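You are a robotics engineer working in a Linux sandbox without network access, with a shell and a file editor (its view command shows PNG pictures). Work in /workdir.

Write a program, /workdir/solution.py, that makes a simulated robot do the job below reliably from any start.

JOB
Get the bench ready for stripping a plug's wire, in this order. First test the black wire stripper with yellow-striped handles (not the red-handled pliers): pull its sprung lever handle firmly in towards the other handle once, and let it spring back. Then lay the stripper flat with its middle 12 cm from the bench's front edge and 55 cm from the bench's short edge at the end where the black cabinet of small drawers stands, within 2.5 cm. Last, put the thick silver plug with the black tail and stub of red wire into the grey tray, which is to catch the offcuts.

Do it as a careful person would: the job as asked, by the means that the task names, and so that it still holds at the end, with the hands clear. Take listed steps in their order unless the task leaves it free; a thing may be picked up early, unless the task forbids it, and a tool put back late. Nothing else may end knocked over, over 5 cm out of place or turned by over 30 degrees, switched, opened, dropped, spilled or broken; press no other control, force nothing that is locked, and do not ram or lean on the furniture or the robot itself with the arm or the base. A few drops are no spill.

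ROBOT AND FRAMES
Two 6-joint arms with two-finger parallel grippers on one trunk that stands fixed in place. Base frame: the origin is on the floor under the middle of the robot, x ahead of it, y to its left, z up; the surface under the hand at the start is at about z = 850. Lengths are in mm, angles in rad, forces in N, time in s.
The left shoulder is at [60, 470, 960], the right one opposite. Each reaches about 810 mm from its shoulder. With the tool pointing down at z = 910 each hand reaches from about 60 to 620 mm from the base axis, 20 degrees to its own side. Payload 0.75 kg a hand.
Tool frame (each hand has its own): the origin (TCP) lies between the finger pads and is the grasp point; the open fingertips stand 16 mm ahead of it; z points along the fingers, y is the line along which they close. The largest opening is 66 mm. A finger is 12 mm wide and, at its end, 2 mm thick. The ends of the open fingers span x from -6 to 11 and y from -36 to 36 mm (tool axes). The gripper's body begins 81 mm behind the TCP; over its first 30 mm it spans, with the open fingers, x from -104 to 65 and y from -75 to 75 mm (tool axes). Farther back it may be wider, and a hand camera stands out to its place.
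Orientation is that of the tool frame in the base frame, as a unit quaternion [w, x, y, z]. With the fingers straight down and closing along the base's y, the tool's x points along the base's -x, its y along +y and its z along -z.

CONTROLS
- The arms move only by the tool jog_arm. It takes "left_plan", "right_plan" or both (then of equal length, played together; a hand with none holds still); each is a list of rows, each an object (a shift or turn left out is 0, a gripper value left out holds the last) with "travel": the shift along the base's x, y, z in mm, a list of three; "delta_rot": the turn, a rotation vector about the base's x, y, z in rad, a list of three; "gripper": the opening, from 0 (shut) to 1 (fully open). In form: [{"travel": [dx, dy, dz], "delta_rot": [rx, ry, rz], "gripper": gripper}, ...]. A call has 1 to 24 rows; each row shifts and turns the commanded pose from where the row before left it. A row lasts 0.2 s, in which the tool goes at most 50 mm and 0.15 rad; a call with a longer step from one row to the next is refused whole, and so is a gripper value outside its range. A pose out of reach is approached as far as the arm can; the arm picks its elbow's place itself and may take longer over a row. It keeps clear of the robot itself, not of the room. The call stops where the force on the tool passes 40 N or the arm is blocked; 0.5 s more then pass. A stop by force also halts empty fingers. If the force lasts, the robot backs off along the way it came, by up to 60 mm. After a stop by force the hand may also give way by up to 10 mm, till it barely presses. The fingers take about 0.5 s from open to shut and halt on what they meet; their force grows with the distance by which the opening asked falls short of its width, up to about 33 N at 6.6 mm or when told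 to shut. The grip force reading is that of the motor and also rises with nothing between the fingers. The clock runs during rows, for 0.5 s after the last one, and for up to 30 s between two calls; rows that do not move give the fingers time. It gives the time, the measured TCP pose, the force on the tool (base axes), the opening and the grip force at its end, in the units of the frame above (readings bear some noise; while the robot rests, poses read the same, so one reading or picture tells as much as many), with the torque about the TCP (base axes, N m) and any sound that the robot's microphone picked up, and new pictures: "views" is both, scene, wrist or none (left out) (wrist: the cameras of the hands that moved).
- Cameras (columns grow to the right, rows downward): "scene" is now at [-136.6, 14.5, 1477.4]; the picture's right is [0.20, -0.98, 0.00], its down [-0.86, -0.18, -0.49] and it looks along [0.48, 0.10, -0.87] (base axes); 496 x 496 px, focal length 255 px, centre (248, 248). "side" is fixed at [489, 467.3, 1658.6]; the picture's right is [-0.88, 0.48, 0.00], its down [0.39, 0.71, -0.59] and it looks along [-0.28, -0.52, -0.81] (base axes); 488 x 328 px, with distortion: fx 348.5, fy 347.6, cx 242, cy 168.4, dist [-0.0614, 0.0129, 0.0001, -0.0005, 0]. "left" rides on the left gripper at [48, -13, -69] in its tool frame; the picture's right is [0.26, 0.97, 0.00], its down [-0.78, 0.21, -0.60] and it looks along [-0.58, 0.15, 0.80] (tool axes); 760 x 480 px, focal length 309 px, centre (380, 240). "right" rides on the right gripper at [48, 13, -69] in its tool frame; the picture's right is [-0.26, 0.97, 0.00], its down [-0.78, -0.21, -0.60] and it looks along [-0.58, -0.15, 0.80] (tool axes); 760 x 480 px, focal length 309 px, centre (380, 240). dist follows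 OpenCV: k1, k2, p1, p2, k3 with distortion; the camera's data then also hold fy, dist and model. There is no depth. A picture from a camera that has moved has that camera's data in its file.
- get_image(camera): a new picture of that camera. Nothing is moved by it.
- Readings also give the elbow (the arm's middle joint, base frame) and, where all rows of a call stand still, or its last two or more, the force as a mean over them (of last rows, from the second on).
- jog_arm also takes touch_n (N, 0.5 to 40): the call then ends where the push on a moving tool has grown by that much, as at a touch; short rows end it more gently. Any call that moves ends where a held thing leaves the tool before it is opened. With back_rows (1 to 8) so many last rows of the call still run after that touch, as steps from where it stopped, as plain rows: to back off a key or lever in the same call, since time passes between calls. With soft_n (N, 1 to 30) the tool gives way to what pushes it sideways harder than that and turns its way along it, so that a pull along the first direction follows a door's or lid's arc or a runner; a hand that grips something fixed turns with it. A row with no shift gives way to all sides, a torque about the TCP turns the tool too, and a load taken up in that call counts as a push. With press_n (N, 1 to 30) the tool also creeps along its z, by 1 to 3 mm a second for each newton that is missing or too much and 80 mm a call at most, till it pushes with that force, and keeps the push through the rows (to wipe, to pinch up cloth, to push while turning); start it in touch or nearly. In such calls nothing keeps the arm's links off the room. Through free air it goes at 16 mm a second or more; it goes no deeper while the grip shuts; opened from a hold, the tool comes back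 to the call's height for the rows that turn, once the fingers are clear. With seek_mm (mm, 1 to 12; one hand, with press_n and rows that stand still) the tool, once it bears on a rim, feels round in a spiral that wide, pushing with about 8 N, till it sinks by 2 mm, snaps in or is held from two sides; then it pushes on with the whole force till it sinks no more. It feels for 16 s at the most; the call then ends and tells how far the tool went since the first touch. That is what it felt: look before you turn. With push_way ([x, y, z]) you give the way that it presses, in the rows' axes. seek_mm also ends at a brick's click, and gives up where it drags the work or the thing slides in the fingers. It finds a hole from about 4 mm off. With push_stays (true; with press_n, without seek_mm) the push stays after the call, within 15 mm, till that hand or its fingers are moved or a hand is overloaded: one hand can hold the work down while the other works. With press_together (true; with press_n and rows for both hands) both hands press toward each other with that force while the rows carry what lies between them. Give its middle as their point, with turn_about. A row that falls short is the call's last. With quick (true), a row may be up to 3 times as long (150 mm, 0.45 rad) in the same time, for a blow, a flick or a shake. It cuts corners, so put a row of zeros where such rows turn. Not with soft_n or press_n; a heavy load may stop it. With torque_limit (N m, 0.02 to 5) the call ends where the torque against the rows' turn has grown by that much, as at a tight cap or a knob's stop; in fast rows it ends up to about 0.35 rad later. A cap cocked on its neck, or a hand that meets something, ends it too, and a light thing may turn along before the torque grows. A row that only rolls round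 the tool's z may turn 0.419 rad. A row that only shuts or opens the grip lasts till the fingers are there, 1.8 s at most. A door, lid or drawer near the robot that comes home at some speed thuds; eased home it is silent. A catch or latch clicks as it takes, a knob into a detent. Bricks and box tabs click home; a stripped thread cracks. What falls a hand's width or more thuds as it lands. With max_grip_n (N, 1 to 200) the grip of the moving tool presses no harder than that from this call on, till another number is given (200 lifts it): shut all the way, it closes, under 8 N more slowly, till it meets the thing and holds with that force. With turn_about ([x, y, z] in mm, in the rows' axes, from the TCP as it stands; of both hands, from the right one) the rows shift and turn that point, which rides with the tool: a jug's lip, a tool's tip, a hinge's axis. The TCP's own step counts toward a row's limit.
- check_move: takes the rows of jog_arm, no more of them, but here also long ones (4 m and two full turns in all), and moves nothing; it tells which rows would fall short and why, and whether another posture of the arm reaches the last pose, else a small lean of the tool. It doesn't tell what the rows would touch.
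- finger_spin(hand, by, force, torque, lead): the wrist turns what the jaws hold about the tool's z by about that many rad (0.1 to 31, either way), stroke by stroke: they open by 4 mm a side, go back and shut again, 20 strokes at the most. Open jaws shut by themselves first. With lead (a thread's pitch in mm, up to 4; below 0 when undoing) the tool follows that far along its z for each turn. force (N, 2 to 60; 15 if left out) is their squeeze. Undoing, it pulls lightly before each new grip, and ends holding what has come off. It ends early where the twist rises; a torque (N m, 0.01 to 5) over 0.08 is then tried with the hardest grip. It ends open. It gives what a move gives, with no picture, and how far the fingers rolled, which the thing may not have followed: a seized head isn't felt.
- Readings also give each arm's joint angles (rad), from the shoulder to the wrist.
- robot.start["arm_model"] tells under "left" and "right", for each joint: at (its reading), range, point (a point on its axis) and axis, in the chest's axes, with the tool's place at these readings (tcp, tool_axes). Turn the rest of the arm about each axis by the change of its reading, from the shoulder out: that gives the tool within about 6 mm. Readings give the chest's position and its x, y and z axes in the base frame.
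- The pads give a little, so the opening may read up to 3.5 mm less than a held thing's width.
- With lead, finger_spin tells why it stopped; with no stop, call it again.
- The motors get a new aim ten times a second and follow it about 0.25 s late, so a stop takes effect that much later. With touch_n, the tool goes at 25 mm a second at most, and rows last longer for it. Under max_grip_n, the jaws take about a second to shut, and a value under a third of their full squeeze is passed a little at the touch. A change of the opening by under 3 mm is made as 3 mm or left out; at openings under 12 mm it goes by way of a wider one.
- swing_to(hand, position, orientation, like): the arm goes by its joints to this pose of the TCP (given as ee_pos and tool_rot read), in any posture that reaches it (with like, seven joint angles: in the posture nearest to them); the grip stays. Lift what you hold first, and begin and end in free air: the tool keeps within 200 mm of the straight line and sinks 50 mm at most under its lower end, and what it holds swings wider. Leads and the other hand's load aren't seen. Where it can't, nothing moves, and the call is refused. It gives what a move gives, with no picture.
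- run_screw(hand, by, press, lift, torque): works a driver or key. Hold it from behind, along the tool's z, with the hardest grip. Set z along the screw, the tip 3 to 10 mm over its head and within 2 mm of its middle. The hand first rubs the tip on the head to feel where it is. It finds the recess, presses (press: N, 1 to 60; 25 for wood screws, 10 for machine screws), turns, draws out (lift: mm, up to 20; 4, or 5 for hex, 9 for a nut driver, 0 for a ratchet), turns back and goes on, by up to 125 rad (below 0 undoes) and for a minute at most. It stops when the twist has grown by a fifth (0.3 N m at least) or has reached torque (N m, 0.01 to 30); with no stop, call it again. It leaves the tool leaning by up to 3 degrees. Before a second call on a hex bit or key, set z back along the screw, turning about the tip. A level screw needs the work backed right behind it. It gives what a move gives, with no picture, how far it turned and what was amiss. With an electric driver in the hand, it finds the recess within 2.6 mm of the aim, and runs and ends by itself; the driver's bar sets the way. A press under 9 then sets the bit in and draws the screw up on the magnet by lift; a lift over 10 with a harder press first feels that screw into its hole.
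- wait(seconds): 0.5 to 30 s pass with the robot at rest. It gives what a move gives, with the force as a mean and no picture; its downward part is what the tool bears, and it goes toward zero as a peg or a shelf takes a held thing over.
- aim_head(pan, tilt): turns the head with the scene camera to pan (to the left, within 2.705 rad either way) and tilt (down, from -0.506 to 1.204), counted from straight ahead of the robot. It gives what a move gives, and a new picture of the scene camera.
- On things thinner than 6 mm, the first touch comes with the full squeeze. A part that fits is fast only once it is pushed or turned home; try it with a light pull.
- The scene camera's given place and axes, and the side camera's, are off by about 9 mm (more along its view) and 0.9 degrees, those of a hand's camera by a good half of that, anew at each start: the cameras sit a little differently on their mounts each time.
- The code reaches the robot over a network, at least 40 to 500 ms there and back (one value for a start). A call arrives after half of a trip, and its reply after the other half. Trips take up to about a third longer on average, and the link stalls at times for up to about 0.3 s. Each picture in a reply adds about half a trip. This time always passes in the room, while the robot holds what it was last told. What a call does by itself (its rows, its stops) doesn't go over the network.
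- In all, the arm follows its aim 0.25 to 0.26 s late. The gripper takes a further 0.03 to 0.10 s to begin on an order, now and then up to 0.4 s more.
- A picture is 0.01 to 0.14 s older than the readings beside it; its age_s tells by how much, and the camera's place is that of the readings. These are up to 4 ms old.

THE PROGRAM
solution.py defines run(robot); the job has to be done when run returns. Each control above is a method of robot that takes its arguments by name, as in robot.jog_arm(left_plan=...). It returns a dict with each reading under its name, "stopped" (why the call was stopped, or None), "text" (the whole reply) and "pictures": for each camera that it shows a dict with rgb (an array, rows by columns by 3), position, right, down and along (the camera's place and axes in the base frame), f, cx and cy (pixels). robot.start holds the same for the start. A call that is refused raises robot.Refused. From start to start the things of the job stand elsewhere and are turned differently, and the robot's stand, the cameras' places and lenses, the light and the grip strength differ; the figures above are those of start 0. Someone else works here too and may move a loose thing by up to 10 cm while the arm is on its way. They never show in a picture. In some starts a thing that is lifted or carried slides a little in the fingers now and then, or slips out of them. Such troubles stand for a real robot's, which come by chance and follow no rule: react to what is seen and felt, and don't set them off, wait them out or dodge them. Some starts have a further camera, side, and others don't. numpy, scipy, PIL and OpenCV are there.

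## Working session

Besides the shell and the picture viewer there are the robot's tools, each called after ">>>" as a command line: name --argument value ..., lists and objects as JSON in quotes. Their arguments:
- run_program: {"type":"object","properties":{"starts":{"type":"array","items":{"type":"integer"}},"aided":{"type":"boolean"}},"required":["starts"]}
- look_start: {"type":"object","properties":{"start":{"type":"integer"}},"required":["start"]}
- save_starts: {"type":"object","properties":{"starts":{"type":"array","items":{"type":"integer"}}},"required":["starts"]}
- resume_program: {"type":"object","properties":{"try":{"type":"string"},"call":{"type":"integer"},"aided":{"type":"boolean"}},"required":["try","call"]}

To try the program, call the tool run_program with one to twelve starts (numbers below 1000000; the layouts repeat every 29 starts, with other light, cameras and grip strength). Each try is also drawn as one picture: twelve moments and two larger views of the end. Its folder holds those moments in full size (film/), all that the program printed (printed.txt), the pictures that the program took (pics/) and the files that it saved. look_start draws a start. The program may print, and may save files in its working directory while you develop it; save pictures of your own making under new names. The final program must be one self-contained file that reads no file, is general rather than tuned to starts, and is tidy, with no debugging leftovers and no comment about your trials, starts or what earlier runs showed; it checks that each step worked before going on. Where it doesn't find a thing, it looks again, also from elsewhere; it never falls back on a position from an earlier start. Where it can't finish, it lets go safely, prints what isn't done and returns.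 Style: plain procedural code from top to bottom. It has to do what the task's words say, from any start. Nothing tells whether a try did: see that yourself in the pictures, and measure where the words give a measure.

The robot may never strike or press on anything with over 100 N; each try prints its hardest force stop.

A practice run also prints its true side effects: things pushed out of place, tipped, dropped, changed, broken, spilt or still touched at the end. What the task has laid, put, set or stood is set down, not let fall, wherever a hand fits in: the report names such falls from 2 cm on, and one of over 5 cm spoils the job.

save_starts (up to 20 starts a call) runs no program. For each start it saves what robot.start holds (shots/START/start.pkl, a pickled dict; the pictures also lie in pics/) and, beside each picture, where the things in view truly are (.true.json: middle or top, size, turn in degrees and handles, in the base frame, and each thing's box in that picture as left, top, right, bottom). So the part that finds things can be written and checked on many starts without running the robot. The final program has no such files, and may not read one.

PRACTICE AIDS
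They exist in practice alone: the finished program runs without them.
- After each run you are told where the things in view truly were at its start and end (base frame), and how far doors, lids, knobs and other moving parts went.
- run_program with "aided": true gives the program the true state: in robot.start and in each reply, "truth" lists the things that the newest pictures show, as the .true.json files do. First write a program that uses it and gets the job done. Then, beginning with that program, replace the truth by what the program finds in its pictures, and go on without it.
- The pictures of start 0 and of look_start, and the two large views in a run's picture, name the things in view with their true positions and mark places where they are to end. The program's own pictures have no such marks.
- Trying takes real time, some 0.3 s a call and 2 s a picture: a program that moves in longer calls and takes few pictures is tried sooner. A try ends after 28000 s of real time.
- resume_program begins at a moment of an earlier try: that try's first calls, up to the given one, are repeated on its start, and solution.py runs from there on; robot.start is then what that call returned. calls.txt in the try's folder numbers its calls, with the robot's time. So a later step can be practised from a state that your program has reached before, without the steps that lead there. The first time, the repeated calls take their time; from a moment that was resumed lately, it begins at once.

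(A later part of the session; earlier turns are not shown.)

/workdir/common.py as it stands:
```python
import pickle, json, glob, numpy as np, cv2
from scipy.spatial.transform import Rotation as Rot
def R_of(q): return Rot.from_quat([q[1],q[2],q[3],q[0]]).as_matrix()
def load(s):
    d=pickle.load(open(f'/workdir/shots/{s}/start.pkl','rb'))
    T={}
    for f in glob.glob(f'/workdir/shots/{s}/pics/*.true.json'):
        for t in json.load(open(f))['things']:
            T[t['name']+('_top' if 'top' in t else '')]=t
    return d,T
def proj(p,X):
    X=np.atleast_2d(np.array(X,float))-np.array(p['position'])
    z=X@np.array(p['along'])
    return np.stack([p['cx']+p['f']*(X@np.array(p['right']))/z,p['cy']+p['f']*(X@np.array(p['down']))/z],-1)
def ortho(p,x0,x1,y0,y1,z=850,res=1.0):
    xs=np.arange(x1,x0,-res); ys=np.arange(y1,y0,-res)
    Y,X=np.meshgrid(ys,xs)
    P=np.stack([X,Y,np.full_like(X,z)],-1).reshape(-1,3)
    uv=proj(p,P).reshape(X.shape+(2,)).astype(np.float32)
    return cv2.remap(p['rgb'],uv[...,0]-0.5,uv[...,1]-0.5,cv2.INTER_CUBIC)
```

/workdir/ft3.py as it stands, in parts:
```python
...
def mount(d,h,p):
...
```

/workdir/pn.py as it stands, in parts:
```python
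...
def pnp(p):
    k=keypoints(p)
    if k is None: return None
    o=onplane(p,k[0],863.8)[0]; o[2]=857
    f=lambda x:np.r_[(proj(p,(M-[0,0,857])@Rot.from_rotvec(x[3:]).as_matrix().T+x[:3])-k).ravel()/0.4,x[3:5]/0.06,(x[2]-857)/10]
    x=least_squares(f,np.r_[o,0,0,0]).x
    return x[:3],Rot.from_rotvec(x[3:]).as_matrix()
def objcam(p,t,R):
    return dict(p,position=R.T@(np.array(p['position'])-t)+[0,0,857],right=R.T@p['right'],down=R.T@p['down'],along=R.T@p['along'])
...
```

View /workdir/o.png

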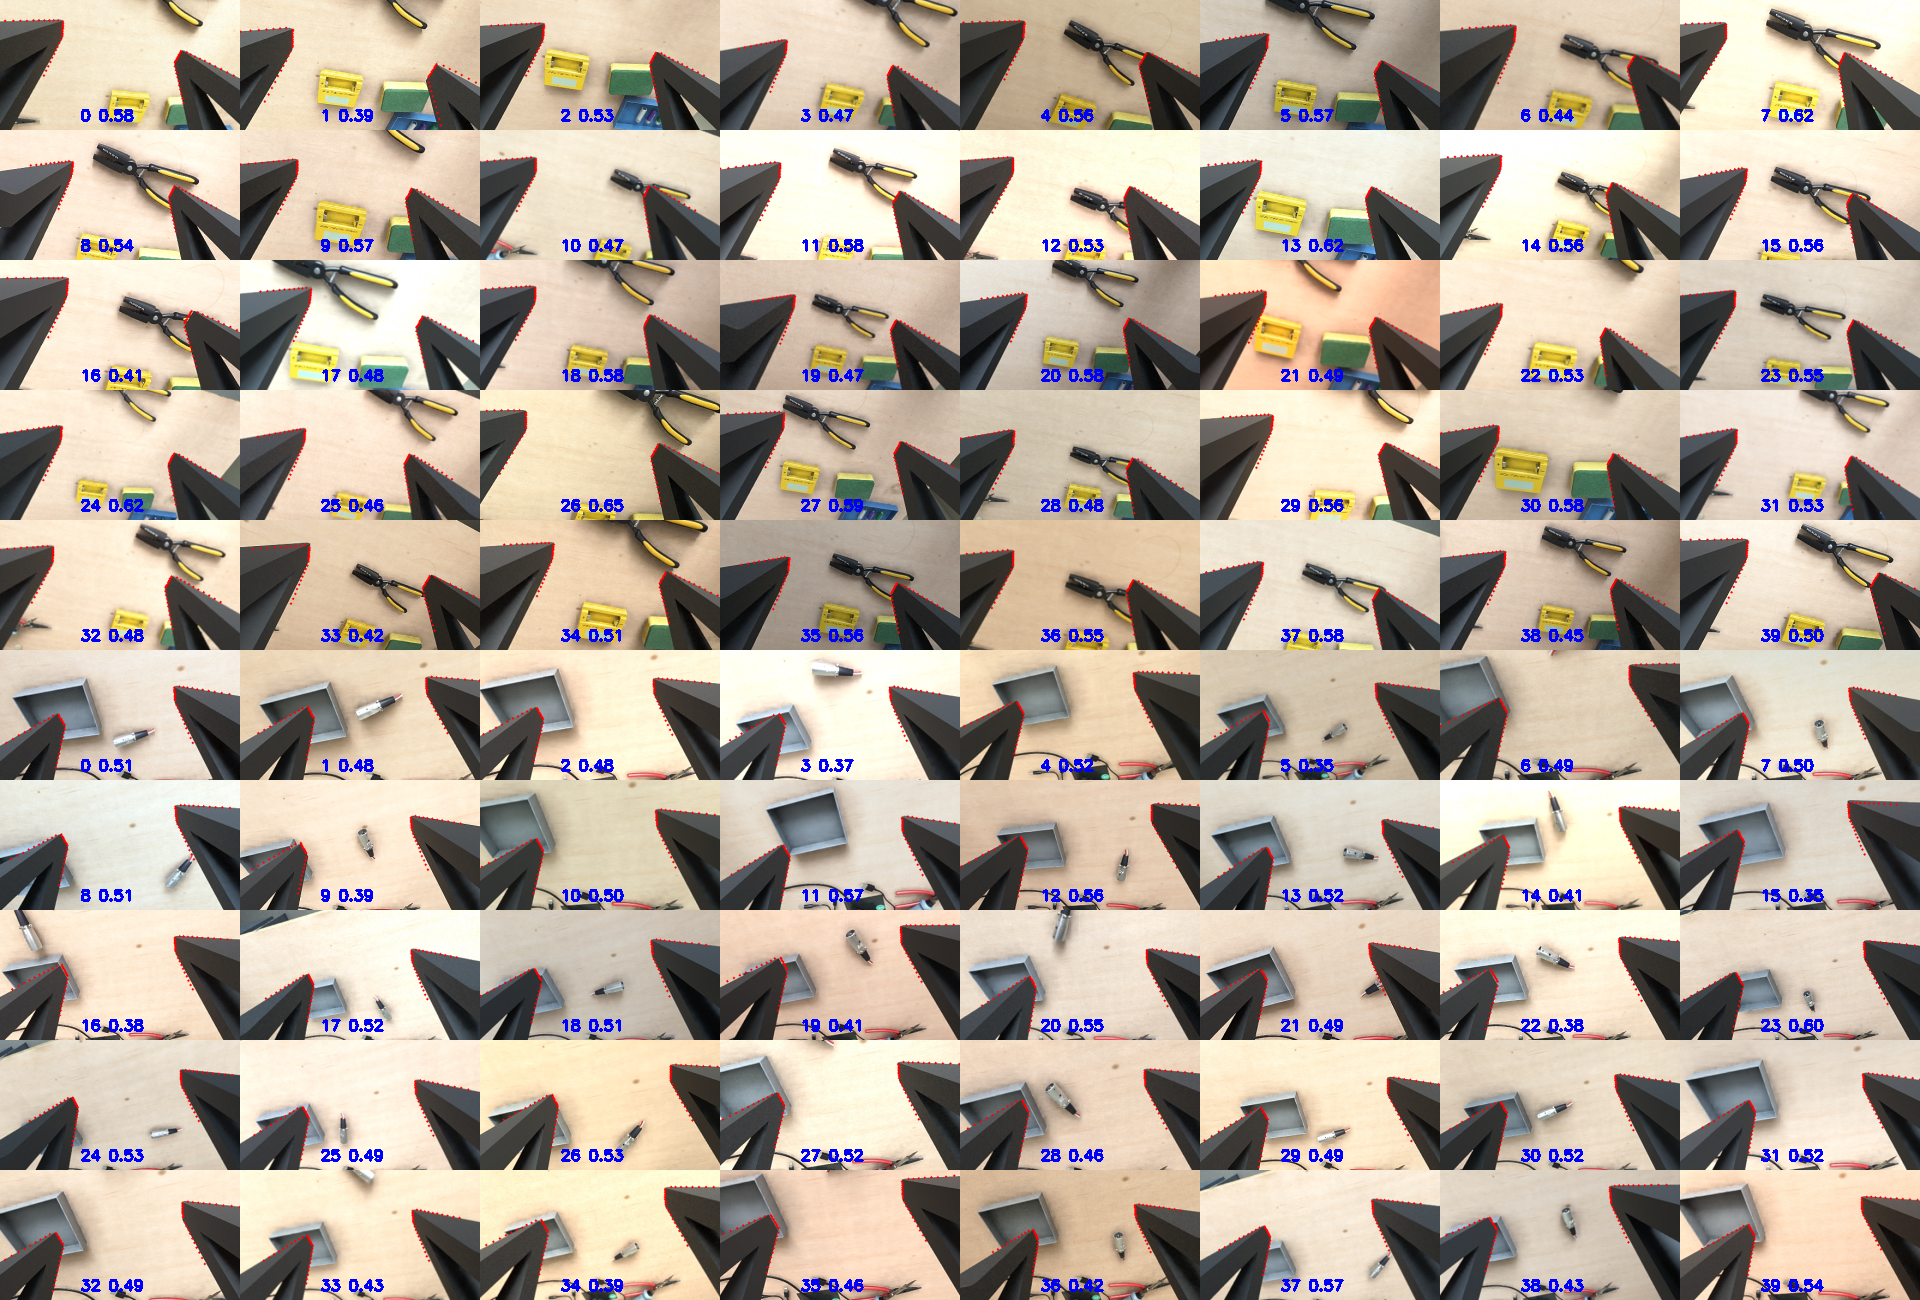

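```bash
cd /workdir; python3 - <<'E'
from pn import *
for s in (0,3,8,12):
    L=pickle.load(open(f'runs/005_start{s}/log.pkl','rb'))
    for i,(t,r) in enumerate(L):
        if t=='Ls':
            o=pnp(r['pictures']['left'])
            if o: print(s,i,objcam(r['pictures']['left'],*o)['position'].round(),end='; ')
    print()
E
```

```text
0 1 [  10.  140. 1097.]; 0 2 [  12.  124. 1046.]; 0 3 [  12.  118. 1007.]; 0 4 [ 11. 117. 978.]; 0 5 [  12.  117. 1015.]; 0 7 [  12.  124. 1013.]; 0 8 [  25.  122. 1014.]; 0 10 [  24.  122. 1015.]; 0 11 [-1.000e+00  1.220e+02  1.006e+03]; 
3 1 [-1.000e+00  1.490e+02  1.097e+03]; 3 2 [   0.  128. 1047.]; 3 3 [  -3.  123. 1007.]; 3 4 [ -2. 121. 979.]; 3 5 [  -5.  122. 1015.]; 3 7 [  -6.  128. 1013.]; 3 8 [   5.  127. 1012.]; 3 9 [ -13.  126. 1009.]; 3 10 [   9.  128. 1012.]; 3 11 [ -15.  126. 1007.]; 3 13 [ -1. 143. 993.]; 3 14 [  14.  130. 1029.]; 3 16 [ -98.   20. 1060.]; 3 17 [-128.   21. 1027.]; 3 18 [ -67.  -25. 1068.]; 
8 1 [   5.  145. 1104.]; 8 2 [   5.  124. 1057.]; 8 5 [  -3.  121. 1017.]; 8 7 [  -3.  126. 1021.]; 8 8 [   8.  125. 1019.]; 8 10 [  12.  126. 1023.]; 8 14 [  15.  129. 1036.]; 8 15 [ -35.   97. 1037.]; 8 16 [ -88.   12. 1069.]; 
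12 1 [   8.  137. 1099.]; 12 3 [   6.  112. 1003.]; 12 5 [   7.  111. 1004.]; 12 7 [   5.  118. 1010.]; 12 8 [  17.  117. 1010.]; 12 9 [ -6. 117. 999.]; 12 10 [  17.  116. 1009.]; 12 11 [ -5. 114. 999.]; 12 14 [  27.  116. 1031.]; 12 15 [ -30.   95. 1018.]; 12 16 [ -88.   20. 1048.]; 12 17 [-115.   24. 1030.]; 12 18 [ -64.  -19. 1062.]; 
```

```bash
cd /workdir; python3 - <<'E'
from pn import *
ims=[]
for s,i in ((0,4),(0,1),(12,18)):
    L=pickle.load(open(f'runs/005_start{s}/log.pkl','rb'))
    p=L[i][1]['pictures']['left']; t,R=pnp(p); c=objcam(p,t,R)
    o=ortho(c,-30,70,-70,125,857,1/7).copy(); o=(255*(o/255.)**0.6).astype(np.uint8)
    for x in range(-30,71,10): cv2.line(o,(0,int((70-x)*7)),(1365,int((70-x)*7)),(0,0,255) if x else (255,0,0),1); cv2.putText(o,str(x),(0,int((70-x)*7)),0,.5,(255,0,0))
    for y in range(-70,126,10): cv2.line(o,(int((125-y)*7),0),(int((125-y)*7),700),(0,0,255) if y else (255,0,0),1); cv2.putText(o,str(y),(int((125-y)*7),12),0,.5,(255,0,0))
    ims.append(o[60:660])
cv2.imwrite('o.png',np.vstack(ims)[...,::-1])
E
```

```text
(no output)
```

View /workdir/o.png

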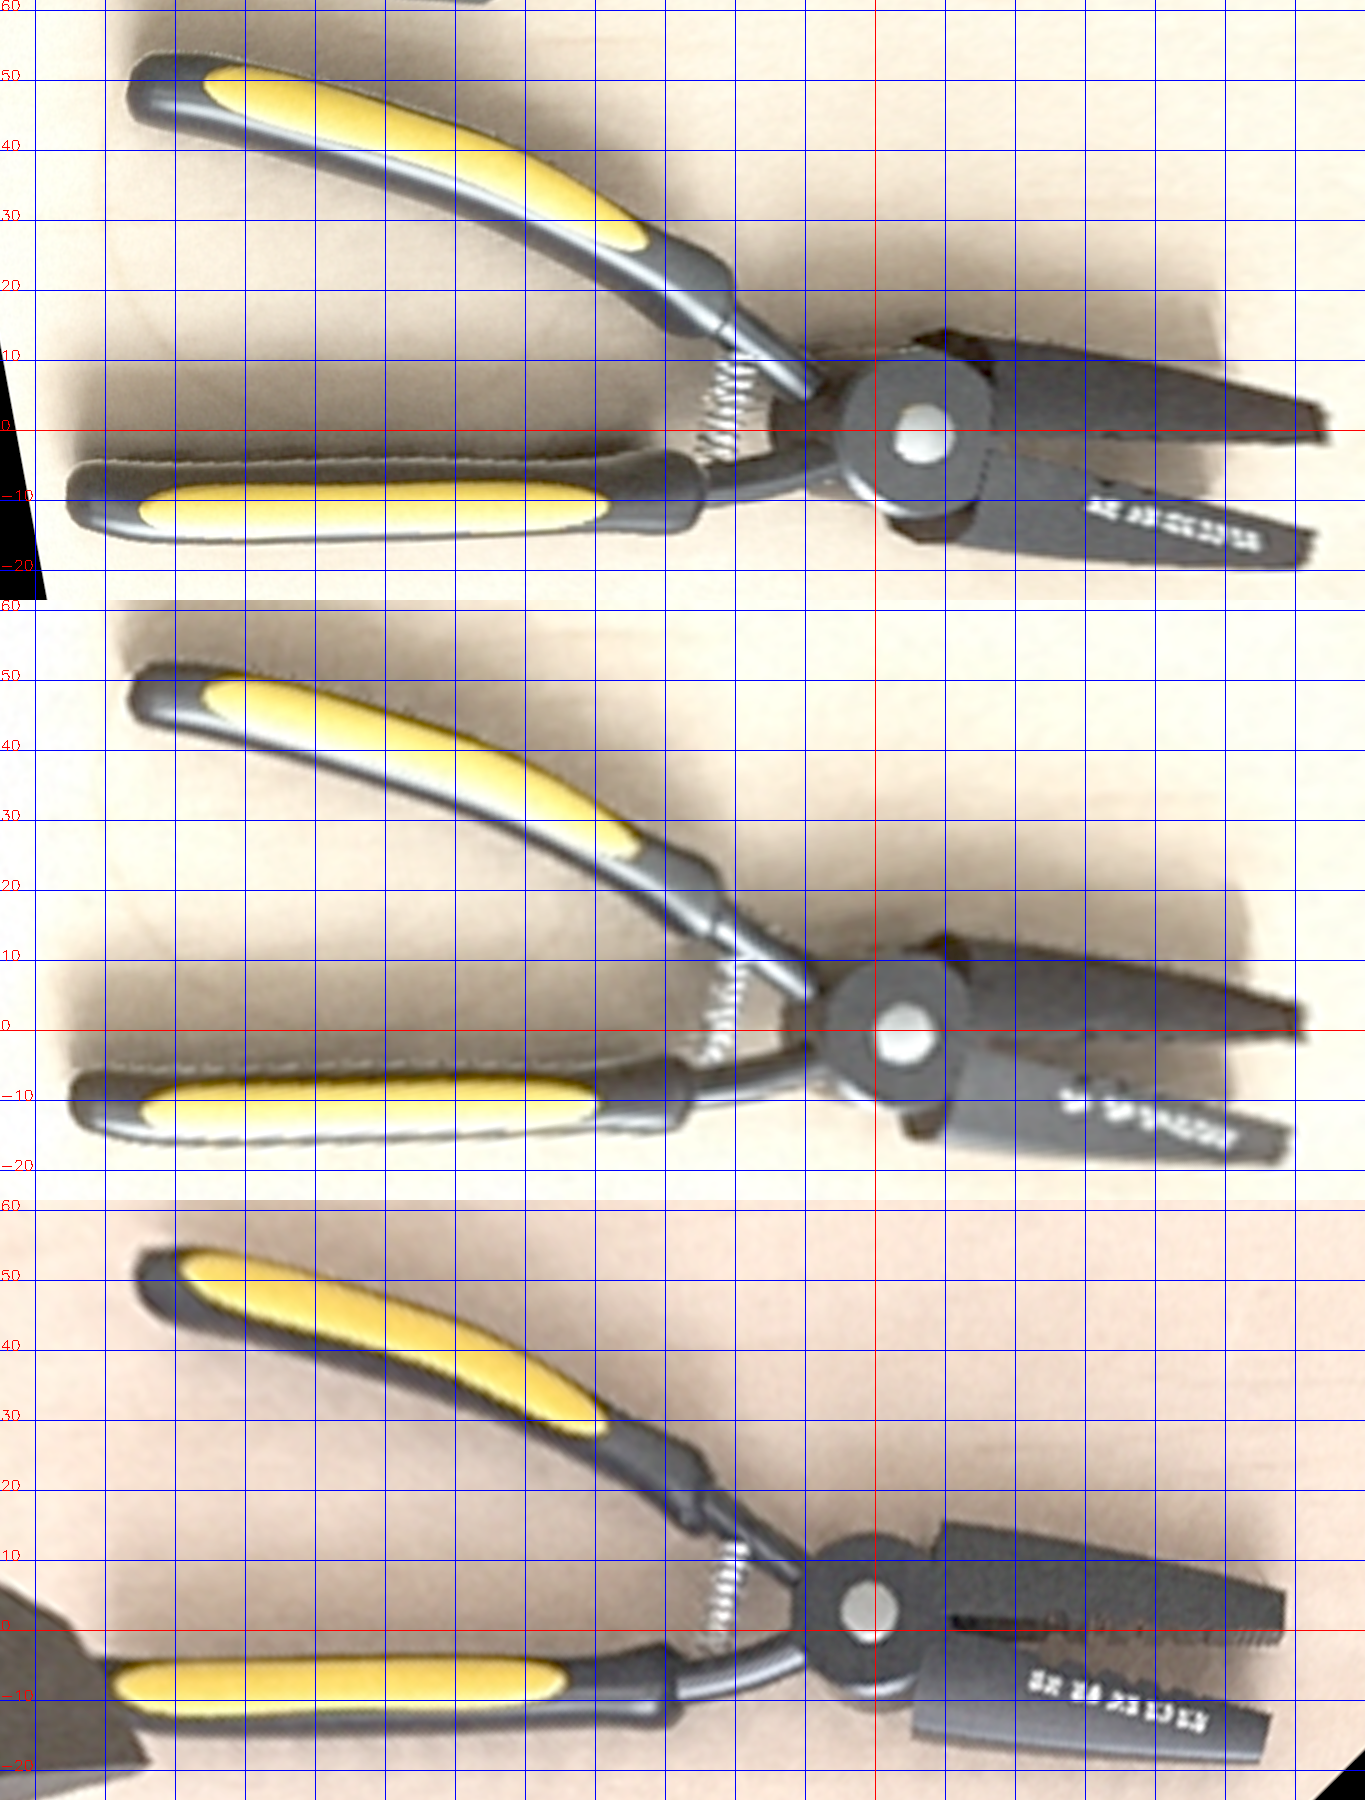

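```bash
cd /workdir; python3 - <<'E'
from pn import *
from ft3 import mount
ims=[];row=[]
for s in (0,3,8,12):
    L=pickle.load(open(f'runs/005_start{s}/log.pkl','rb'))
    T={t['name']+('_top' if 'top' in t else ''):t for t in L[0][1]['truth']}
    rp=[r for t,r in L if t=='Rp']; rt=[r for t,r in L if t=='Rt']
    row=[]
    for r,nm,z,e in ((rp[0],'xlr plug',858,70),(rp[2],'xlr plug',858,70),(rt[0],'grey scrap tray',875,90),(rt[2],'grey scrap tray',875,90)):
        p=dict(r['pictures']['right']); c,_,_=mount(r,'right',p); p['position']=np.array(r['right_ee_pos'])+R_of(r['right_tool_rot'])@c
        t=np.array(T[nm]['centre']); t[2]=857
        cc=objcam(p,t,Rot.from_euler('z',T[nm]['yaw']-90,degrees=True).as_matrix())
        o=ortho(cc,-e,e,-e,e,z,2*e/450)[:450,:450].copy()
        for k in range(-e,e,10):
            q=int((e-k)*450/2/e); cv2.line(o,(q,0),(q,8),(255,0,0),1);cv2.line(o,(0,q),(8,q),(255,0,0),1)
        cv2.drawMarker(o,(225,225),(0,255,0)); row.append(o)
    ims.append(np.hstack(row))
cv2.imwrite('o.png',np.vstack(ims)[...,::-1])
E
```

```text
(no output)
```

View /workdir/o.png

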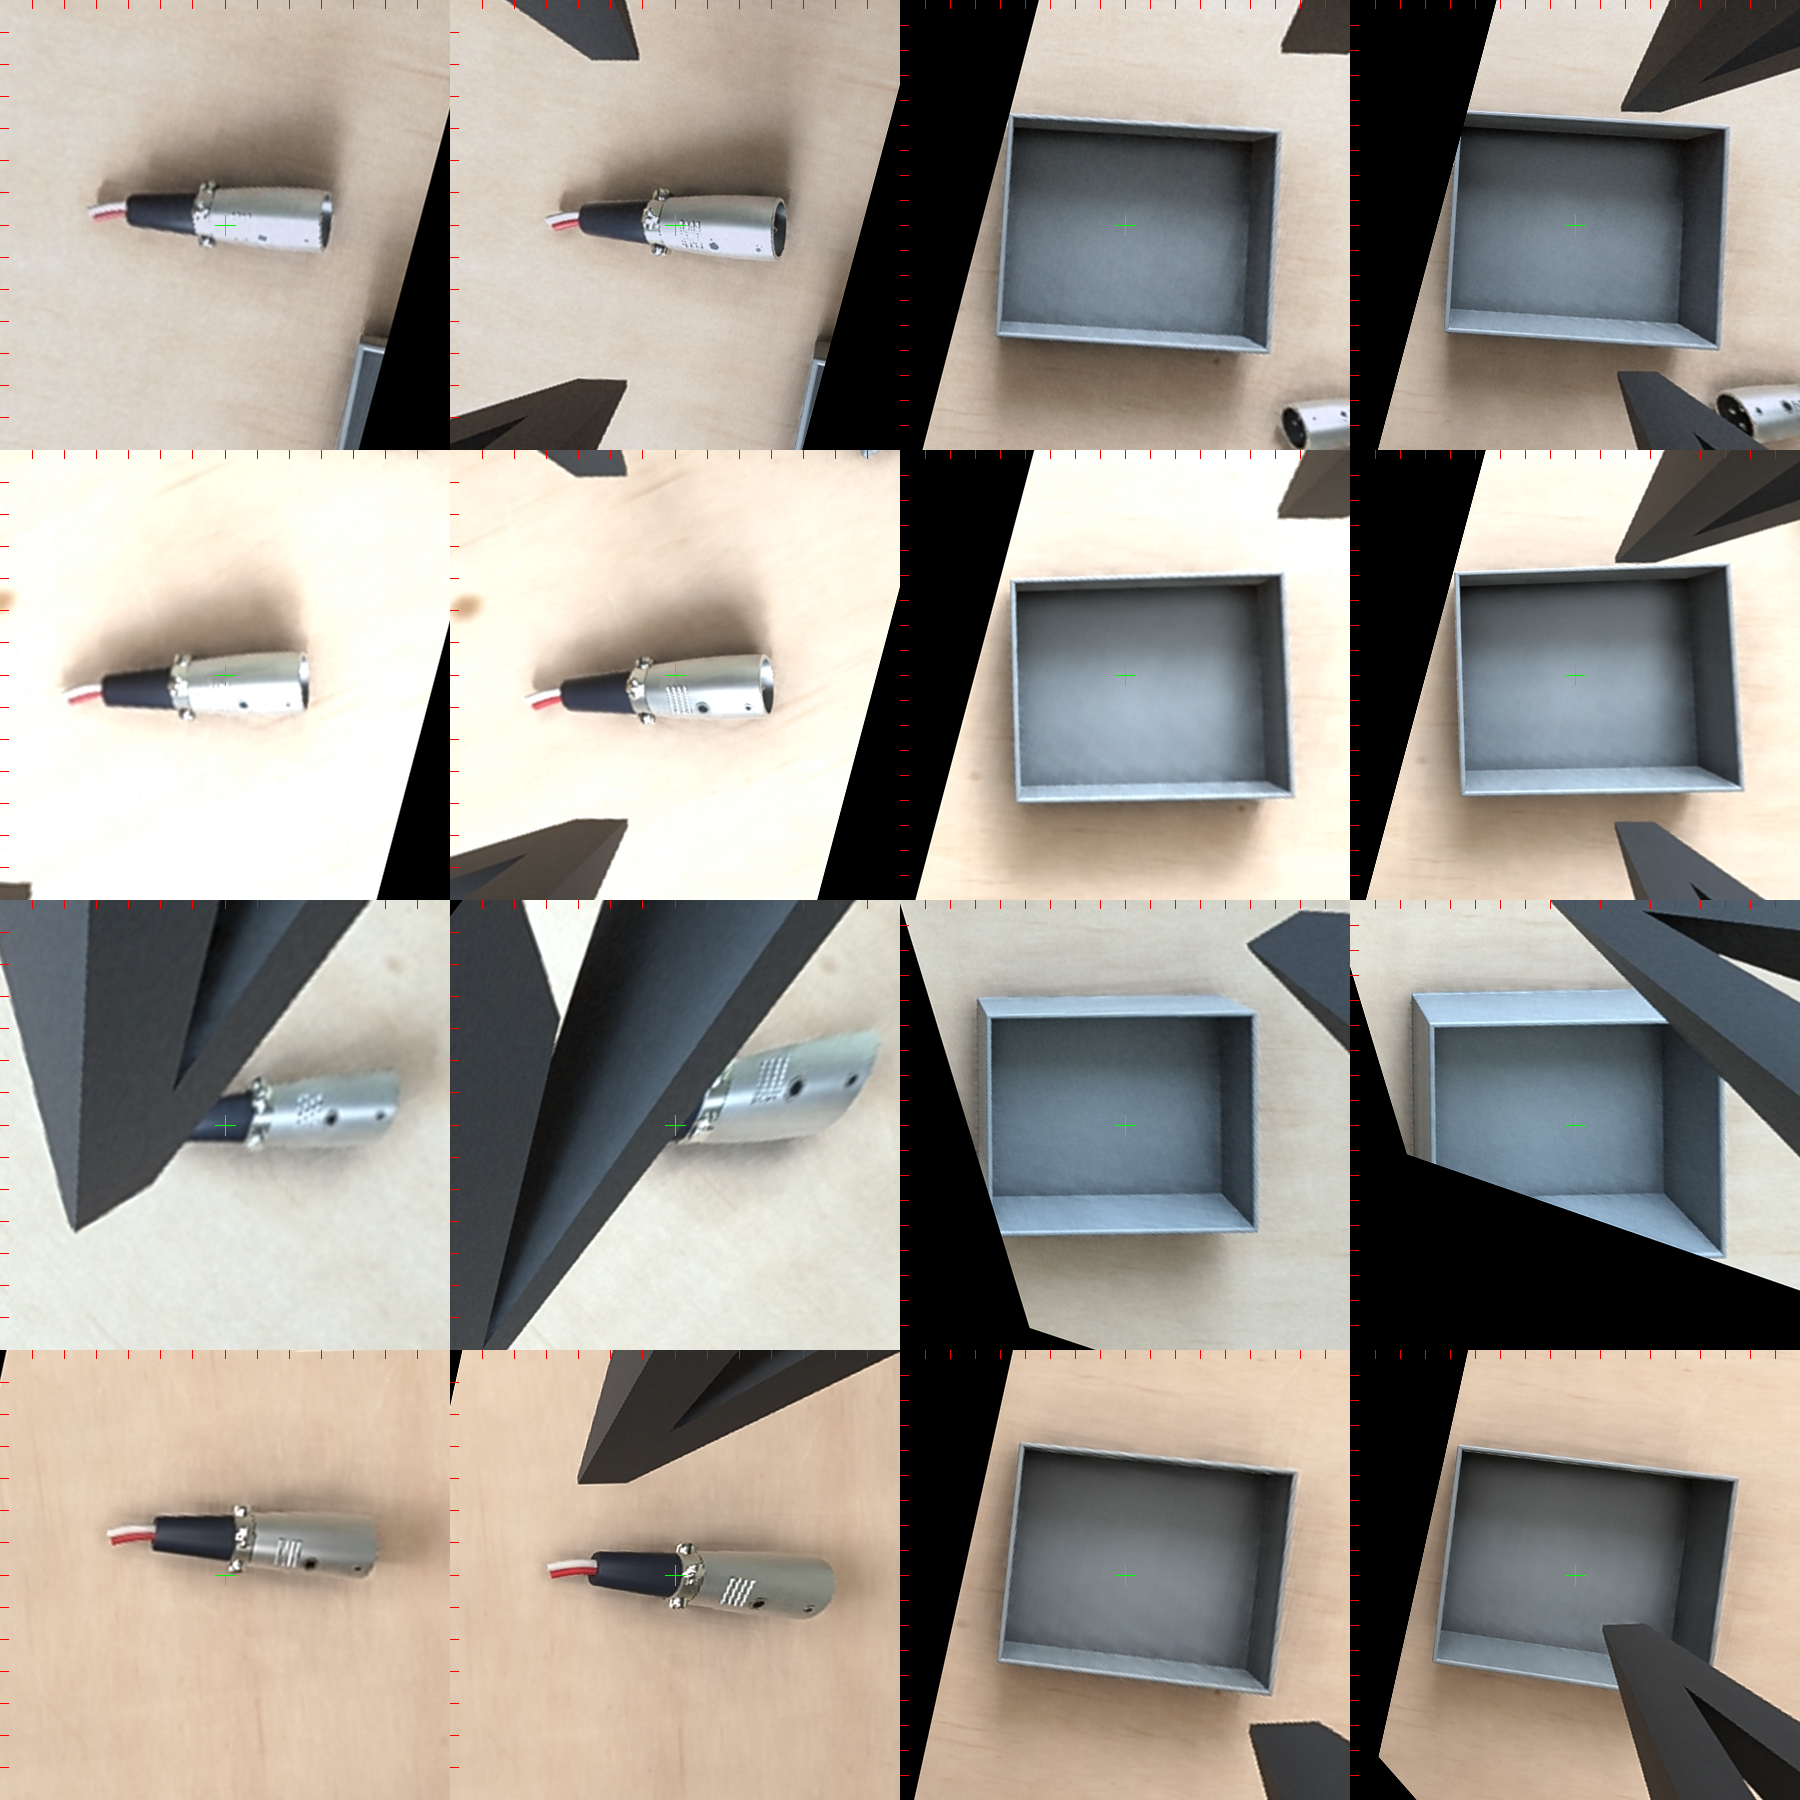

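```bash
cd /workdir; cat > vis.py <<'E'
import cv2
import numpy as np
from scipy.optimize import least_squares
from scipy.spatial.transform import Rotation

BENCH_Z = 850.0
FULL_OPENING = 66.0
UP = np.array([0.0, 0.0, 1.0])

STRIPPER = {
    "z": 859.0, "yaws": range(0, 360, 4), "rim": 8,
    "parts": {
        "dark": [([(0, 0), (0, 0)], 22), ([(-14, 7), (-53, 8)], 11), ([(-14, -7), (-53, -8)], 11),
                 ([(10, 4), (34, 15)], 7), ([(10, -4), (34, -15)], 7)],
        "yellow": [([(44, 18.5), (58, 22.5), (72, 25), (100, 29)], 7),
                   ([(44, -18.5), (58, -22.5), (72, -25), (100, -29)], 7)],
        "bare": [([(40, 18), (58, 22.5), (72, 25), (107, 30)], 10),
                 ([(40, -18), (58, -22.5), (72, -25), (107, -30)], 10)]}}
PLUG = {
    "z": 857.0, "yaws": range(0, 360, 4), "rim": 7,
    "parts": {
        "dark": [([(8, 0), (22, 0)], 10)],
        "red": [([(28, 0), (36, 0)], 4)],
        "grey": [([(-30, 0), (-5, 0)], 17)]}}
TRAY = {
    "z": 875.0, "yaws": range(0, 180, 3), "rim": 12,
    "parts": {"slate": [([(-55, -45), (55, -45), (55, 45), (-55, 45)], 0)]}}


def turn_z(angle):
    return Rotation.from_rotvec([0.0, 0.0, angle]).as_matrix()


def project(view, points):
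    """Pixel indices (column, row) of points in the base frame."""
    local = (np.asarray(points, float) - view["position"]) @ view["axes"].T
    return local[..., :2] / np.maximum(local[..., 2:], 1.0) * view["f"] + view["centre"]


def sample(image, pixels):
    return cv2.remap(image, pixels.astype(np.float32), None, cv2.INTER_LINEAR)


def plain_view(picture):
    return {"light": np.log(picture["rgb"].astype(np.float32) + 12), "f": picture["f"],
            "position": np.array(picture["position"], float),
            "axes": np.array([picture["right"], picture["down"], picture["along"]], float),
            "centre": np.array([picture["cx"], picture["cy"]]) - 0.5,
            "free": np.ones(picture["rgb"].shape[:2], np.float32)}


def tool_pose(reply, hand):
    w, x, y, z = reply[hand + "_tool_rot"]
    return np.array(reply[hand + "_ee_pos"], float), Rotation.from_quat([x, y, z, w]).as_matrix()


FINGER_EDGES = [((8, 34.7, 16), (14.2, 47.3, -14)), ((8, 33, 16), (-2, 33, 16)), ((-2, 33, 16), (-12.2, 35.7, -14))]


def find_mount(reply, hand):
    """Where the hand's camera sits in the tool frame, from the outline of the open fingers."""
    position, rotation = tool_pose(reply, hand)
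    view = plain_view(reply["pictures"][hand])
    mount = (view["position"] - position) @ rotation
    view.update(position=mount, axes=view["axes"] @ rotation)
    points, normals = [], []
    for side in (-1, 1):
        inside = project(view, [3, 33 * side, 8])
        for edge in np.array(FINGER_EDGES) * [1, side, 1]:
            a, b = project(view, edge)
            normal = np.array([b[1] - a[1], a[0] - b[0]]) / np.linalg.norm(b - a)
            points += list(np.linspace(edge[0], edge[1], 12)[1:-1])
            normals += [normal * np.sign(normal @ (a - inside))] * 10
    points, normals = np.array(points), np.array(normals)
    grey = cv2.GaussianBlur(view["light"].mean(2), (0, 0), 0.8)
    shift = np.zeros(3)
    for span, step, gap in ((19.5, 1.5, 4), (3, 0.5, 2), (0.75, 0.15, 1)):
        steps = np.arange(-span, span + step / 2, step)
        shifts = shift + np.stack(np.meshgrid(steps, steps, steps), -1).reshape(-1, 3)
        pixels = project(view, points - shifts[:, None])
        contrast = np.tanh(sample(grey, pixels + gap * normals) - sample(grey, pixels - gap * normals)).mean(1)
        shift = shifts[contrast.argmax()]
    return mount + shift, contrast.max()


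def hand_view(reply, hand, mount):
    """A hand camera's picture, seen from the camera's true mount, with the fingers masked out."""
    position, rotation = tool_pose(reply, hand)
    view = plain_view(reply["pictures"][hand])
    view["position"] = position + rotation @ mount
    inner = reply[hand + "_opening"] / 2
    for side in (-1, 1):
        tip = [(x, side * (inner + y), 17) for x in (-3, 9) for y in (-1, 3)]
        root = [(x, side * (inner + y), -14) for x in (-12, 16) for y in (-1, 16)]
        tip, root = (project(view, position + np.array(part) @ rotation.T) for part in (tip, root))
        outline = np.vstack([tip, tip + 8 * (root - tip)]).astype(np.int32)
        cv2.fillConvexPoly(view["free"], cv2.convexHull(outline), 0)
    return view


def plan_view(view, xs, ys, z):
    """The picture laid on a level plane, rows along x: light relative to the bare wood, and what is seen."""
    step = xs[1] - xs[0]
    pixels = project(view, np.stack(np.meshgrid(xs, ys, [z], indexing="ij"), -1)[:, :, 0])
    light, seen = sample(view["light"], pixels), sample(view["free"], pixels) > 0.99
    if seen.sum() < 100:
        return light, np.zeros_like(seen)
    grey = light.mean(2)
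    tint = light - grey[..., None]
    bright = seen & (grey >= np.percentile(grey[seen], 80) - 0.4)
    wood = (bright & (np.abs(tint - np.median(tint[bright], 0)).max(2) < 0.06)).astype(np.float32) + 1e-4 * bright
    wood = wood.astype(np.float32)
    size = (int(120 / step) | 1,) * 2
    spread = lambda image: cv2.blur(cv2.blur(image, size), size)
    overall = np.median(light[bright], 0)
    bare = (spread(light * wood[..., None]) + 1e-3 * overall) / (spread(wood)[..., None] + 1e-3)
    return light - bare, seen


def cues(light):
    """How much each place looks like each kind of part, from 0 to 1."""
    red, green, blue = np.moveaxis(light, -1, 0)
    ramp = lambda value, low, high: np.clip((value - low) / (high - low), 0, 1)
    shade = -light.mean(-1)
    dark, yellow = ramp(shade, 0.3, 0.9), ramp(green - blue, 0.12, 0.4)
    return {"dark": dark, "yellow": yellow, "bare": np.maximum(ramp(shade, 0.15, 0.5), yellow),
            "red": ramp(red - green, 0.1, 0.45), "grey": ramp(blue - red, 0.0, 0.14),
            "slate": ramp(blue - red + 0.15 * np.minimum(shade, 0.8), 0.06, 0.2) * ramp(shade, 0.0, 0.2)}


def stencils(shape, yaw, step):
    """For each part of the shape, weights that set it against a rim round the whole."""
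    size = max(np.linalg.norm(line, axis=1).max() + width / 2 for part in shape["parts"].values() for line, width in part)
    half = int((size + shape["rim"] + 4) / step) + 1
    masks = {}
    for cue, strokes in shape["parts"].items():
        mask = np.zeros((3 * (2 * half + 1),) * 2, np.uint8)
        for line, width in strokes:
            points = np.round(((np.array(line) @ turn_z(yaw)[:2, :2].T)[:, ::-1] / step + half) * 3 + 1).astype(np.int32)
            if width:
                cv2.polylines(mask, [points], False, 255, max(1, round(3 * width / step)))
            else:
                cv2.fillConvexPoly(mask, points, 255)
        masks[cue] = cv2.resize(mask, None, fx=1 / 3, fy=1 / 3, interpolation=cv2.INTER_AREA).astype(np.float32)
    away = cv2.distanceTransform((sum(masks.values()) < 64).astype(np.uint8), cv2.DIST_L2, 3) * step
    rim = ((away > 2) & (away <= 2 + shape["rim"])).astype(np.float32)
    return {cue: mask / mask.sum() - rim / rim.sum() for cue, mask in masks.items()}


def match(view, shape, low, high, step, count=1):
    """The best places of a shape between two corners: (score, [x, y], yaw, score of each part)."""
    pad = len(next(iter(stencils(shape, 0, step).values()))) // 2
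    xs, ys = (a + step * np.arange(-pad, int((b - a) / step) + pad + 1) for a, b in zip(low, high))
    light, seen = plan_view(view, xs, ys, shape["z"])
    maps = {cue: ((value - 0.5) * seen).astype(np.float32) for cue, value in cues(light).items()}
    best = None
    for yaw in np.radians(shape["yaws"]):
        parts = np.array([cv2.matchTemplate(maps[cue], weights, cv2.TM_CCORR) for cue, weights in stencils(shape, yaw, step).items()])
        trial = np.concatenate([parts.mean(0)[None], np.full_like(parts[:1], yaw), parts])
        best = trial if best is None else np.where(trial[0] > best[0], trial, best)
    found = []
    for _ in range(count):
        i, j = np.unravel_index(best[0].argmax(), best[0].shape)
        found.append((float(best[0, i, j]), np.array([xs[i + pad], ys[j + pad]]), float(best[1, i, j]), best[2:, i, j].copy()))
        best[0][np.hypot(xs[pad:-pad, None] - xs[i + pad], ys[pad:-pad] - ys[j + pad]) < 50] = -1
    return found
E
cat > t1.py <<'E'
from vis import *
from common import load
import time,sys
np.set_printoptions(precision=2,suppress=True,linewidth=200)
for s in range(40):
    d,T=load(s); v=plain_view(d['pictures']['scene']); out=f'{s:2d}'; t0=time.time()
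    fr=T['workbench front strip_top']['top'][0]-140
    for sh,nm in ((STRIPPER,'wire stripper'),(PLUG,'xlr plug'),(TRAY,'grey scrap tray')):
        if nm not in T: out+=' | --'; continue
        tp=np.array(T['wire stripper lever']['pivot'][:2] if sh is STRIPPER else T[nm]['centre'][:2])
        F=match(v,sh,(fr+10,-450),(fr+350,450),2.5,4)
        e=[np.linalg.norm(f[1]-tp) for f in F]; k=int(np.argmin(e))
        other=max(f[0] for i,f in enumerate(F) if i!=k)
        out+=f' | rank {k} err {e[k]:3.0f} sc {F[k][0]:.2f} oth {other:.2f} {F[k][3]}'
    print(out,round(time.time()-t0,1))
E
python3 t1.py
```

```text
 0 | rank 0 err   7 sc 0.60 oth 0.35 [0.81 0.5  0.5 ] | rank 0 err  18 sc 0.48 oth 0.40 [ 0.71 -0.    0.73] | rank 0 err  15 sc 0.78 oth 0.51 [0.78] 0.6
 1 | rank 0 err   8 sc 0.65 oth 0.37 [0.74 0.7  0.5 ] | rank 0 err  10 sc 0.44 oth 0.37 [ 0.69 -0.    0.62] | rank 0 err   6 sc 0.72 oth 0.55 [0.72] 0.5
 2 | rank 0 err  41 sc 0.60 oth 0.36 [0.65 0.61 0.54] | rank 1 err 194 sc 0.34 oth 0.35 [0.7  0.   0.32] | rank 0 err  25 sc 0.87 oth 0.29 [0.87] 0.5
 3 | rank 0 err   8 sc 0.73 oth 0.34 [0.79 0.8  0.61] | rank 0 err   7 sc 0.47 oth 0.39 [0.85 0.04 0.53] | rank 0 err   5 sc 0.76 oth 0.57 [0.76] 0.5
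 4 | rank 0 err  20 sc 0.70 oth 0.37 [0.75 0.7  0.64] | rank 0 err  10 sc 0.50 oth 0.41 [ 0.77 -0.    0.72] | rank 0 err  23 sc 0.69 oth 0.42 [0.69] 0.5
 5 | rank 0 err   4 sc 0.65 oth 0.36 [0.77 0.73 0.45] | rank 0 err   2 sc 0.51 oth 0.40 [0.8  0.   0.71] | rank 0 err   5 sc 0.74 oth 0.57 [0.74] 0.5
 6 | rank 0 err  11 sc 0.78 oth 0.35 [0.8  0.88 0.65] | rank 0 err   8 sc 0.51 oth 0.43 [0.85 0.   0.69] | rank 0 err  11 sc 0.71 oth 0.59 [0.71] 0.5
 7 | rank 0 err  12 sc 0.62 oth 0.40 [0.82 0.43 0.61] | rank 2 err  68 sc 0.42 oth 0.48 [ 0.74 -0.    0.53] | rank 0 err  13 sc 0.78 oth 0.54 [0.78] 0.5
 8 | rank 0 err  12 sc 0.65 oth 0.36 [0.74 0.62 0.58] | rank 0 err  13 sc 0.47 oth 0.45 [0.79 0.06 0.57] | rank 0 err   8 sc 0.74 oth 0.46 [0.74] 0.5
 9 | rank 0 err  18 sc 0.76 oth 0.36 [0.82 0.8  0.66] | rank 2 err  78 sc 0.38 oth 0.40 [ 0.66 -0.    0.49] | rank 0 err  31 sc 0.75 oth 0.57 [0.75] 0.5
10 | rank 0 err  15 sc 0.70 oth 0.31 [0.79 0.73 0.57] | rank 0 err  23 sc 0.53 oth 0.40 [ 0.8  -0.    0.78] | rank 0 err  25 sc 0.68 oth 0.36 [0.68] 0.5
11 | rank 0 err  14 sc 0.64 oth 0.36 [0.81 0.55 0.55] | rank 0 err  15 sc 0.44 oth 0.38 [0.7  0.   0.62] | rank 0 err  23 sc 0.81 oth 0.37 [0.81] 0.5
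12 | rank 0 err  20 sc 0.68 oth 0.31 [0.75 0.77 0.51] | rank 0 err  21 sc 0.50 oth 0.43 [0.92 0.   0.6 ] | rank 0 err  13 sc 0.64 oth 0.39 [0.64] 0.5
13 | rank 0 err   3 sc 0.66 oth 0.38 [0.78 0.63 0.57] | rank 0 err  10 sc 0.52 oth 0.40 [ 0.8  -0.    0.77] | rank 0 err  20 sc 0.77 oth 0.61 [0.77] 0.5
14 | rank 0 err  10 sc 0.68 oth 0.34 [0.79 0.72 0.53] | rank 3 err 148 sc 0.36 oth 0.46 [ 0.61 -0.    0.47] | rank 0 err  14 sc 0.80 oth 0.46 [0.8] 0.5
15 | rank 0 err   3 sc 0.66 oth 0.32 [0.79 0.59 0.61] | rank 0 err   1 sc 0.56 oth 0.50 [0.89 0.02 0.76] | rank 0 err   6 sc 0.72 oth 0.56 [0.72] 0.5
16 | rank 0 err  11 sc 0.70 oth 0.32 [0.76 0.7  0.63] | rank 0 err   1 sc 0.51 oth 0.43 [0.92 0.   0.6 ] | rank 0 err  13 sc 0.72 oth 0.48 [0.72] 0.5
17 | rank 0 err  20 sc 0.65 oth 0.36 [0.73 0.67 0.55] | rank 2 err 198 sc 0.46 oth 0.49 [0.36 0.69 0.34] | rank 0 err   8 sc 0.69 oth 0.55 [0.69] 0.5
18 | rank 0 err   8 sc 0.64 oth 0.36 [0.79 0.65 0.49] | rank 0 err   4 sc 0.49 oth 0.45 [ 0.79 -0.    0.68] | rank 0 err   4 sc 0.69 oth 0.48 [0.69] 0.5
19 | rank 0 err   5 sc 0.64 oth 0.34 [0.79 0.59 0.53] | rank 1 err  89 sc 0.40 oth 0.45 [ 0.67 -0.    0.54] | rank 0 err  10 sc 0.69 oth 0.51 [0.69] 0.5
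20 | rank 0 err   8 sc 0.70 oth 0.35 [0.77 0.82 0.51] | rank 1 err 211 sc 0.42 oth 0.44 [0.69 0.   0.58] | rank 0 err   8 sc 0.80 oth 0.50 [0.8] 0.5
21 | rank 0 err   8 sc 0.54 oth 0.35 [0.75 0.41 0.47] | rank 2 err   4 sc 0.45 oth 0.53 [ 0.87 -0.    0.48] | rank 0 err   2 sc 0.73 oth 0.54 [0.73] 0.5
22 | rank 0 err   7 sc 0.66 oth 0.40 [0.8  0.66 0.51] | rank 2 err   5 sc 0.41 oth 0.45 [0.9  0.02 0.3 ] | rank 0 err   6 sc 0.73 oth 0.56 [0.73] 0.5
23 | rank 0 err  13 sc 0.72 oth 0.33 [0.79 0.74 0.63] | rank 1 err  40 sc 0.42 oth 0.43 [ 0.76 -0.    0.5 ] | rank 0 err  25 sc 0.68 oth 0.51 [0.68] 0.5
24 | rank 0 err   7 sc 0.73 oth 0.35 [0.77 0.79 0.64] | rank 1 err 302 sc 0.44 oth 0.46 [0.47 0.26 0.6 ] | rank 0 err  10 sc 0.70 oth 0.48 [0.7] 0.5
25 | rank 0 err  12 sc 0.71 oth 0.36 [0.79 0.69 0.64] | rank 0 err  15 sc 0.53 oth 0.39 [0.93 0.09 0.56] | rank 0 err  11 sc 0.63 oth 0.39 [0.63] 0.5
26 | rank 0 err   6 sc 0.62 oth 0.30 [0.73 0.66 0.49] | rank 1 err  19 sc 0.40 oth 0.41 [0.78 0.   0.43] | rank 0 err  18 sc 0.79 oth 0.56 [0.79] 0.5
27 | rank 0 err   6 sc 0.74 oth 0.37 [0.78 0.83 0.61] | rank 0 err   2 sc 0.43 oth 0.42 [0.7 0.  0.6] | rank 0 err   6 sc 0.74 oth 0.52 [0.74] 0.5
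28 | rank 0 err  31 sc 0.66 oth 0.35 [0.75 0.76 0.49] | rank 0 err  26 sc 0.48 oth 0.41 [0.79 0.   0.65] | rank 0 err  25 sc 0.65 oth 0.31 [0.65] 0.5
29 | rank 0 err   5 sc 0.67 oth 0.37 [0.73 0.66 0.63] | rank 1 err 103 sc 0.37 oth 0.38 [0.72 0.05 0.33] | rank 0 err   6 sc 0.58 oth 0.44 [0.58] 0.5
30 | rank 0 err  20 sc 0.74 oth 0.36 [0.8  0.82 0.6 ] | rank 0 err  25 sc 0.52 oth 0.39 [ 0.87 -0.    0.68] | rank 0 err  18 sc 0.68 oth 0.48 [0.68] 0.5
31 | rank 0 err   1 sc 0.72 oth 0.36 [0.81 0.74 0.62] | rank 0 err   4 sc 0.53 oth 0.43 [0.86 0.04 0.69] | rank 0 err   6 sc 0.77 oth 0.53 [0.77] 0.5
32 | rank 0 err   2 sc 0.67 oth 0.39 [0.79 0.64 0.59] | rank 0 err   7 sc 0.52 oth 0.43 [ 0.77 -0.    0.8 ] | rank 0 err  18 sc 0.76 oth 0.52 [0.76] 0.5
33 | rank 0 err   6 sc 0.69 oth 0.36 [0.82 0.67 0.6 ] | rank 0 err   7 sc 0.46 oth 0.41 [ 0.66 -0.    0.73] | rank 0 err  10 sc 0.75 oth 0.44 [0.75] 0.5
34 | rank 0 err   9 sc 0.63 oth 0.39 [0.75 0.67 0.46] | rank 1 err   9 sc 0.41 oth 0.43 [ 0.65 -0.    0.58] | rank 0 err   5 sc 0.75 oth 0.47 [0.75] 0.5
35 | rank 0 err  31 sc 0.71 oth 0.36 [0.77 0.76 0.6 ] | rank 0 err  25 sc 0.48 oth 0.41 [0.8  0.   0.65] | rank 2 err  20 sc 0.34 oth 0.68 [0.34] 0.5
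36 | rank 0 err  10 sc 0.72 oth 0.30 [0.78 0.83 0.56] | rank 1 err  10 sc 0.42 oth 0.43 [0.77 0.   0.47] | rank 0 err  13 sc 0.70 oth 0.36 [0.7] 0.5
37 | rank 0 err  18 sc 0.68 oth 0.38 [0.83 0.61 0.59] | rank 0 err  27 sc 0.52 oth 0.41 [0.87 0.   0.69] | rank 0 err  16 sc 0.63 oth 0.47 [0.63] 0.5
38 | rank 0 err  11 sc 0.62 oth 0.35 [0.79 0.65 0.41] | rank 0 err  12 sc 0.44 oth 0.40 [0.71 0.   0.6 ] | rank 0 err  13 sc 0.77 oth 0.51 [0.77] 0.5
39 | rank 0 err   7 sc 0.71 oth 0.41 [0.83 0.71 0.58] | rank 2 err  14 sc 0.41 oth 0.42 [0.74 0.   0.48] | rank 0 err  12 sc 0.76 oth 0.58 [0.76] 0.5
```

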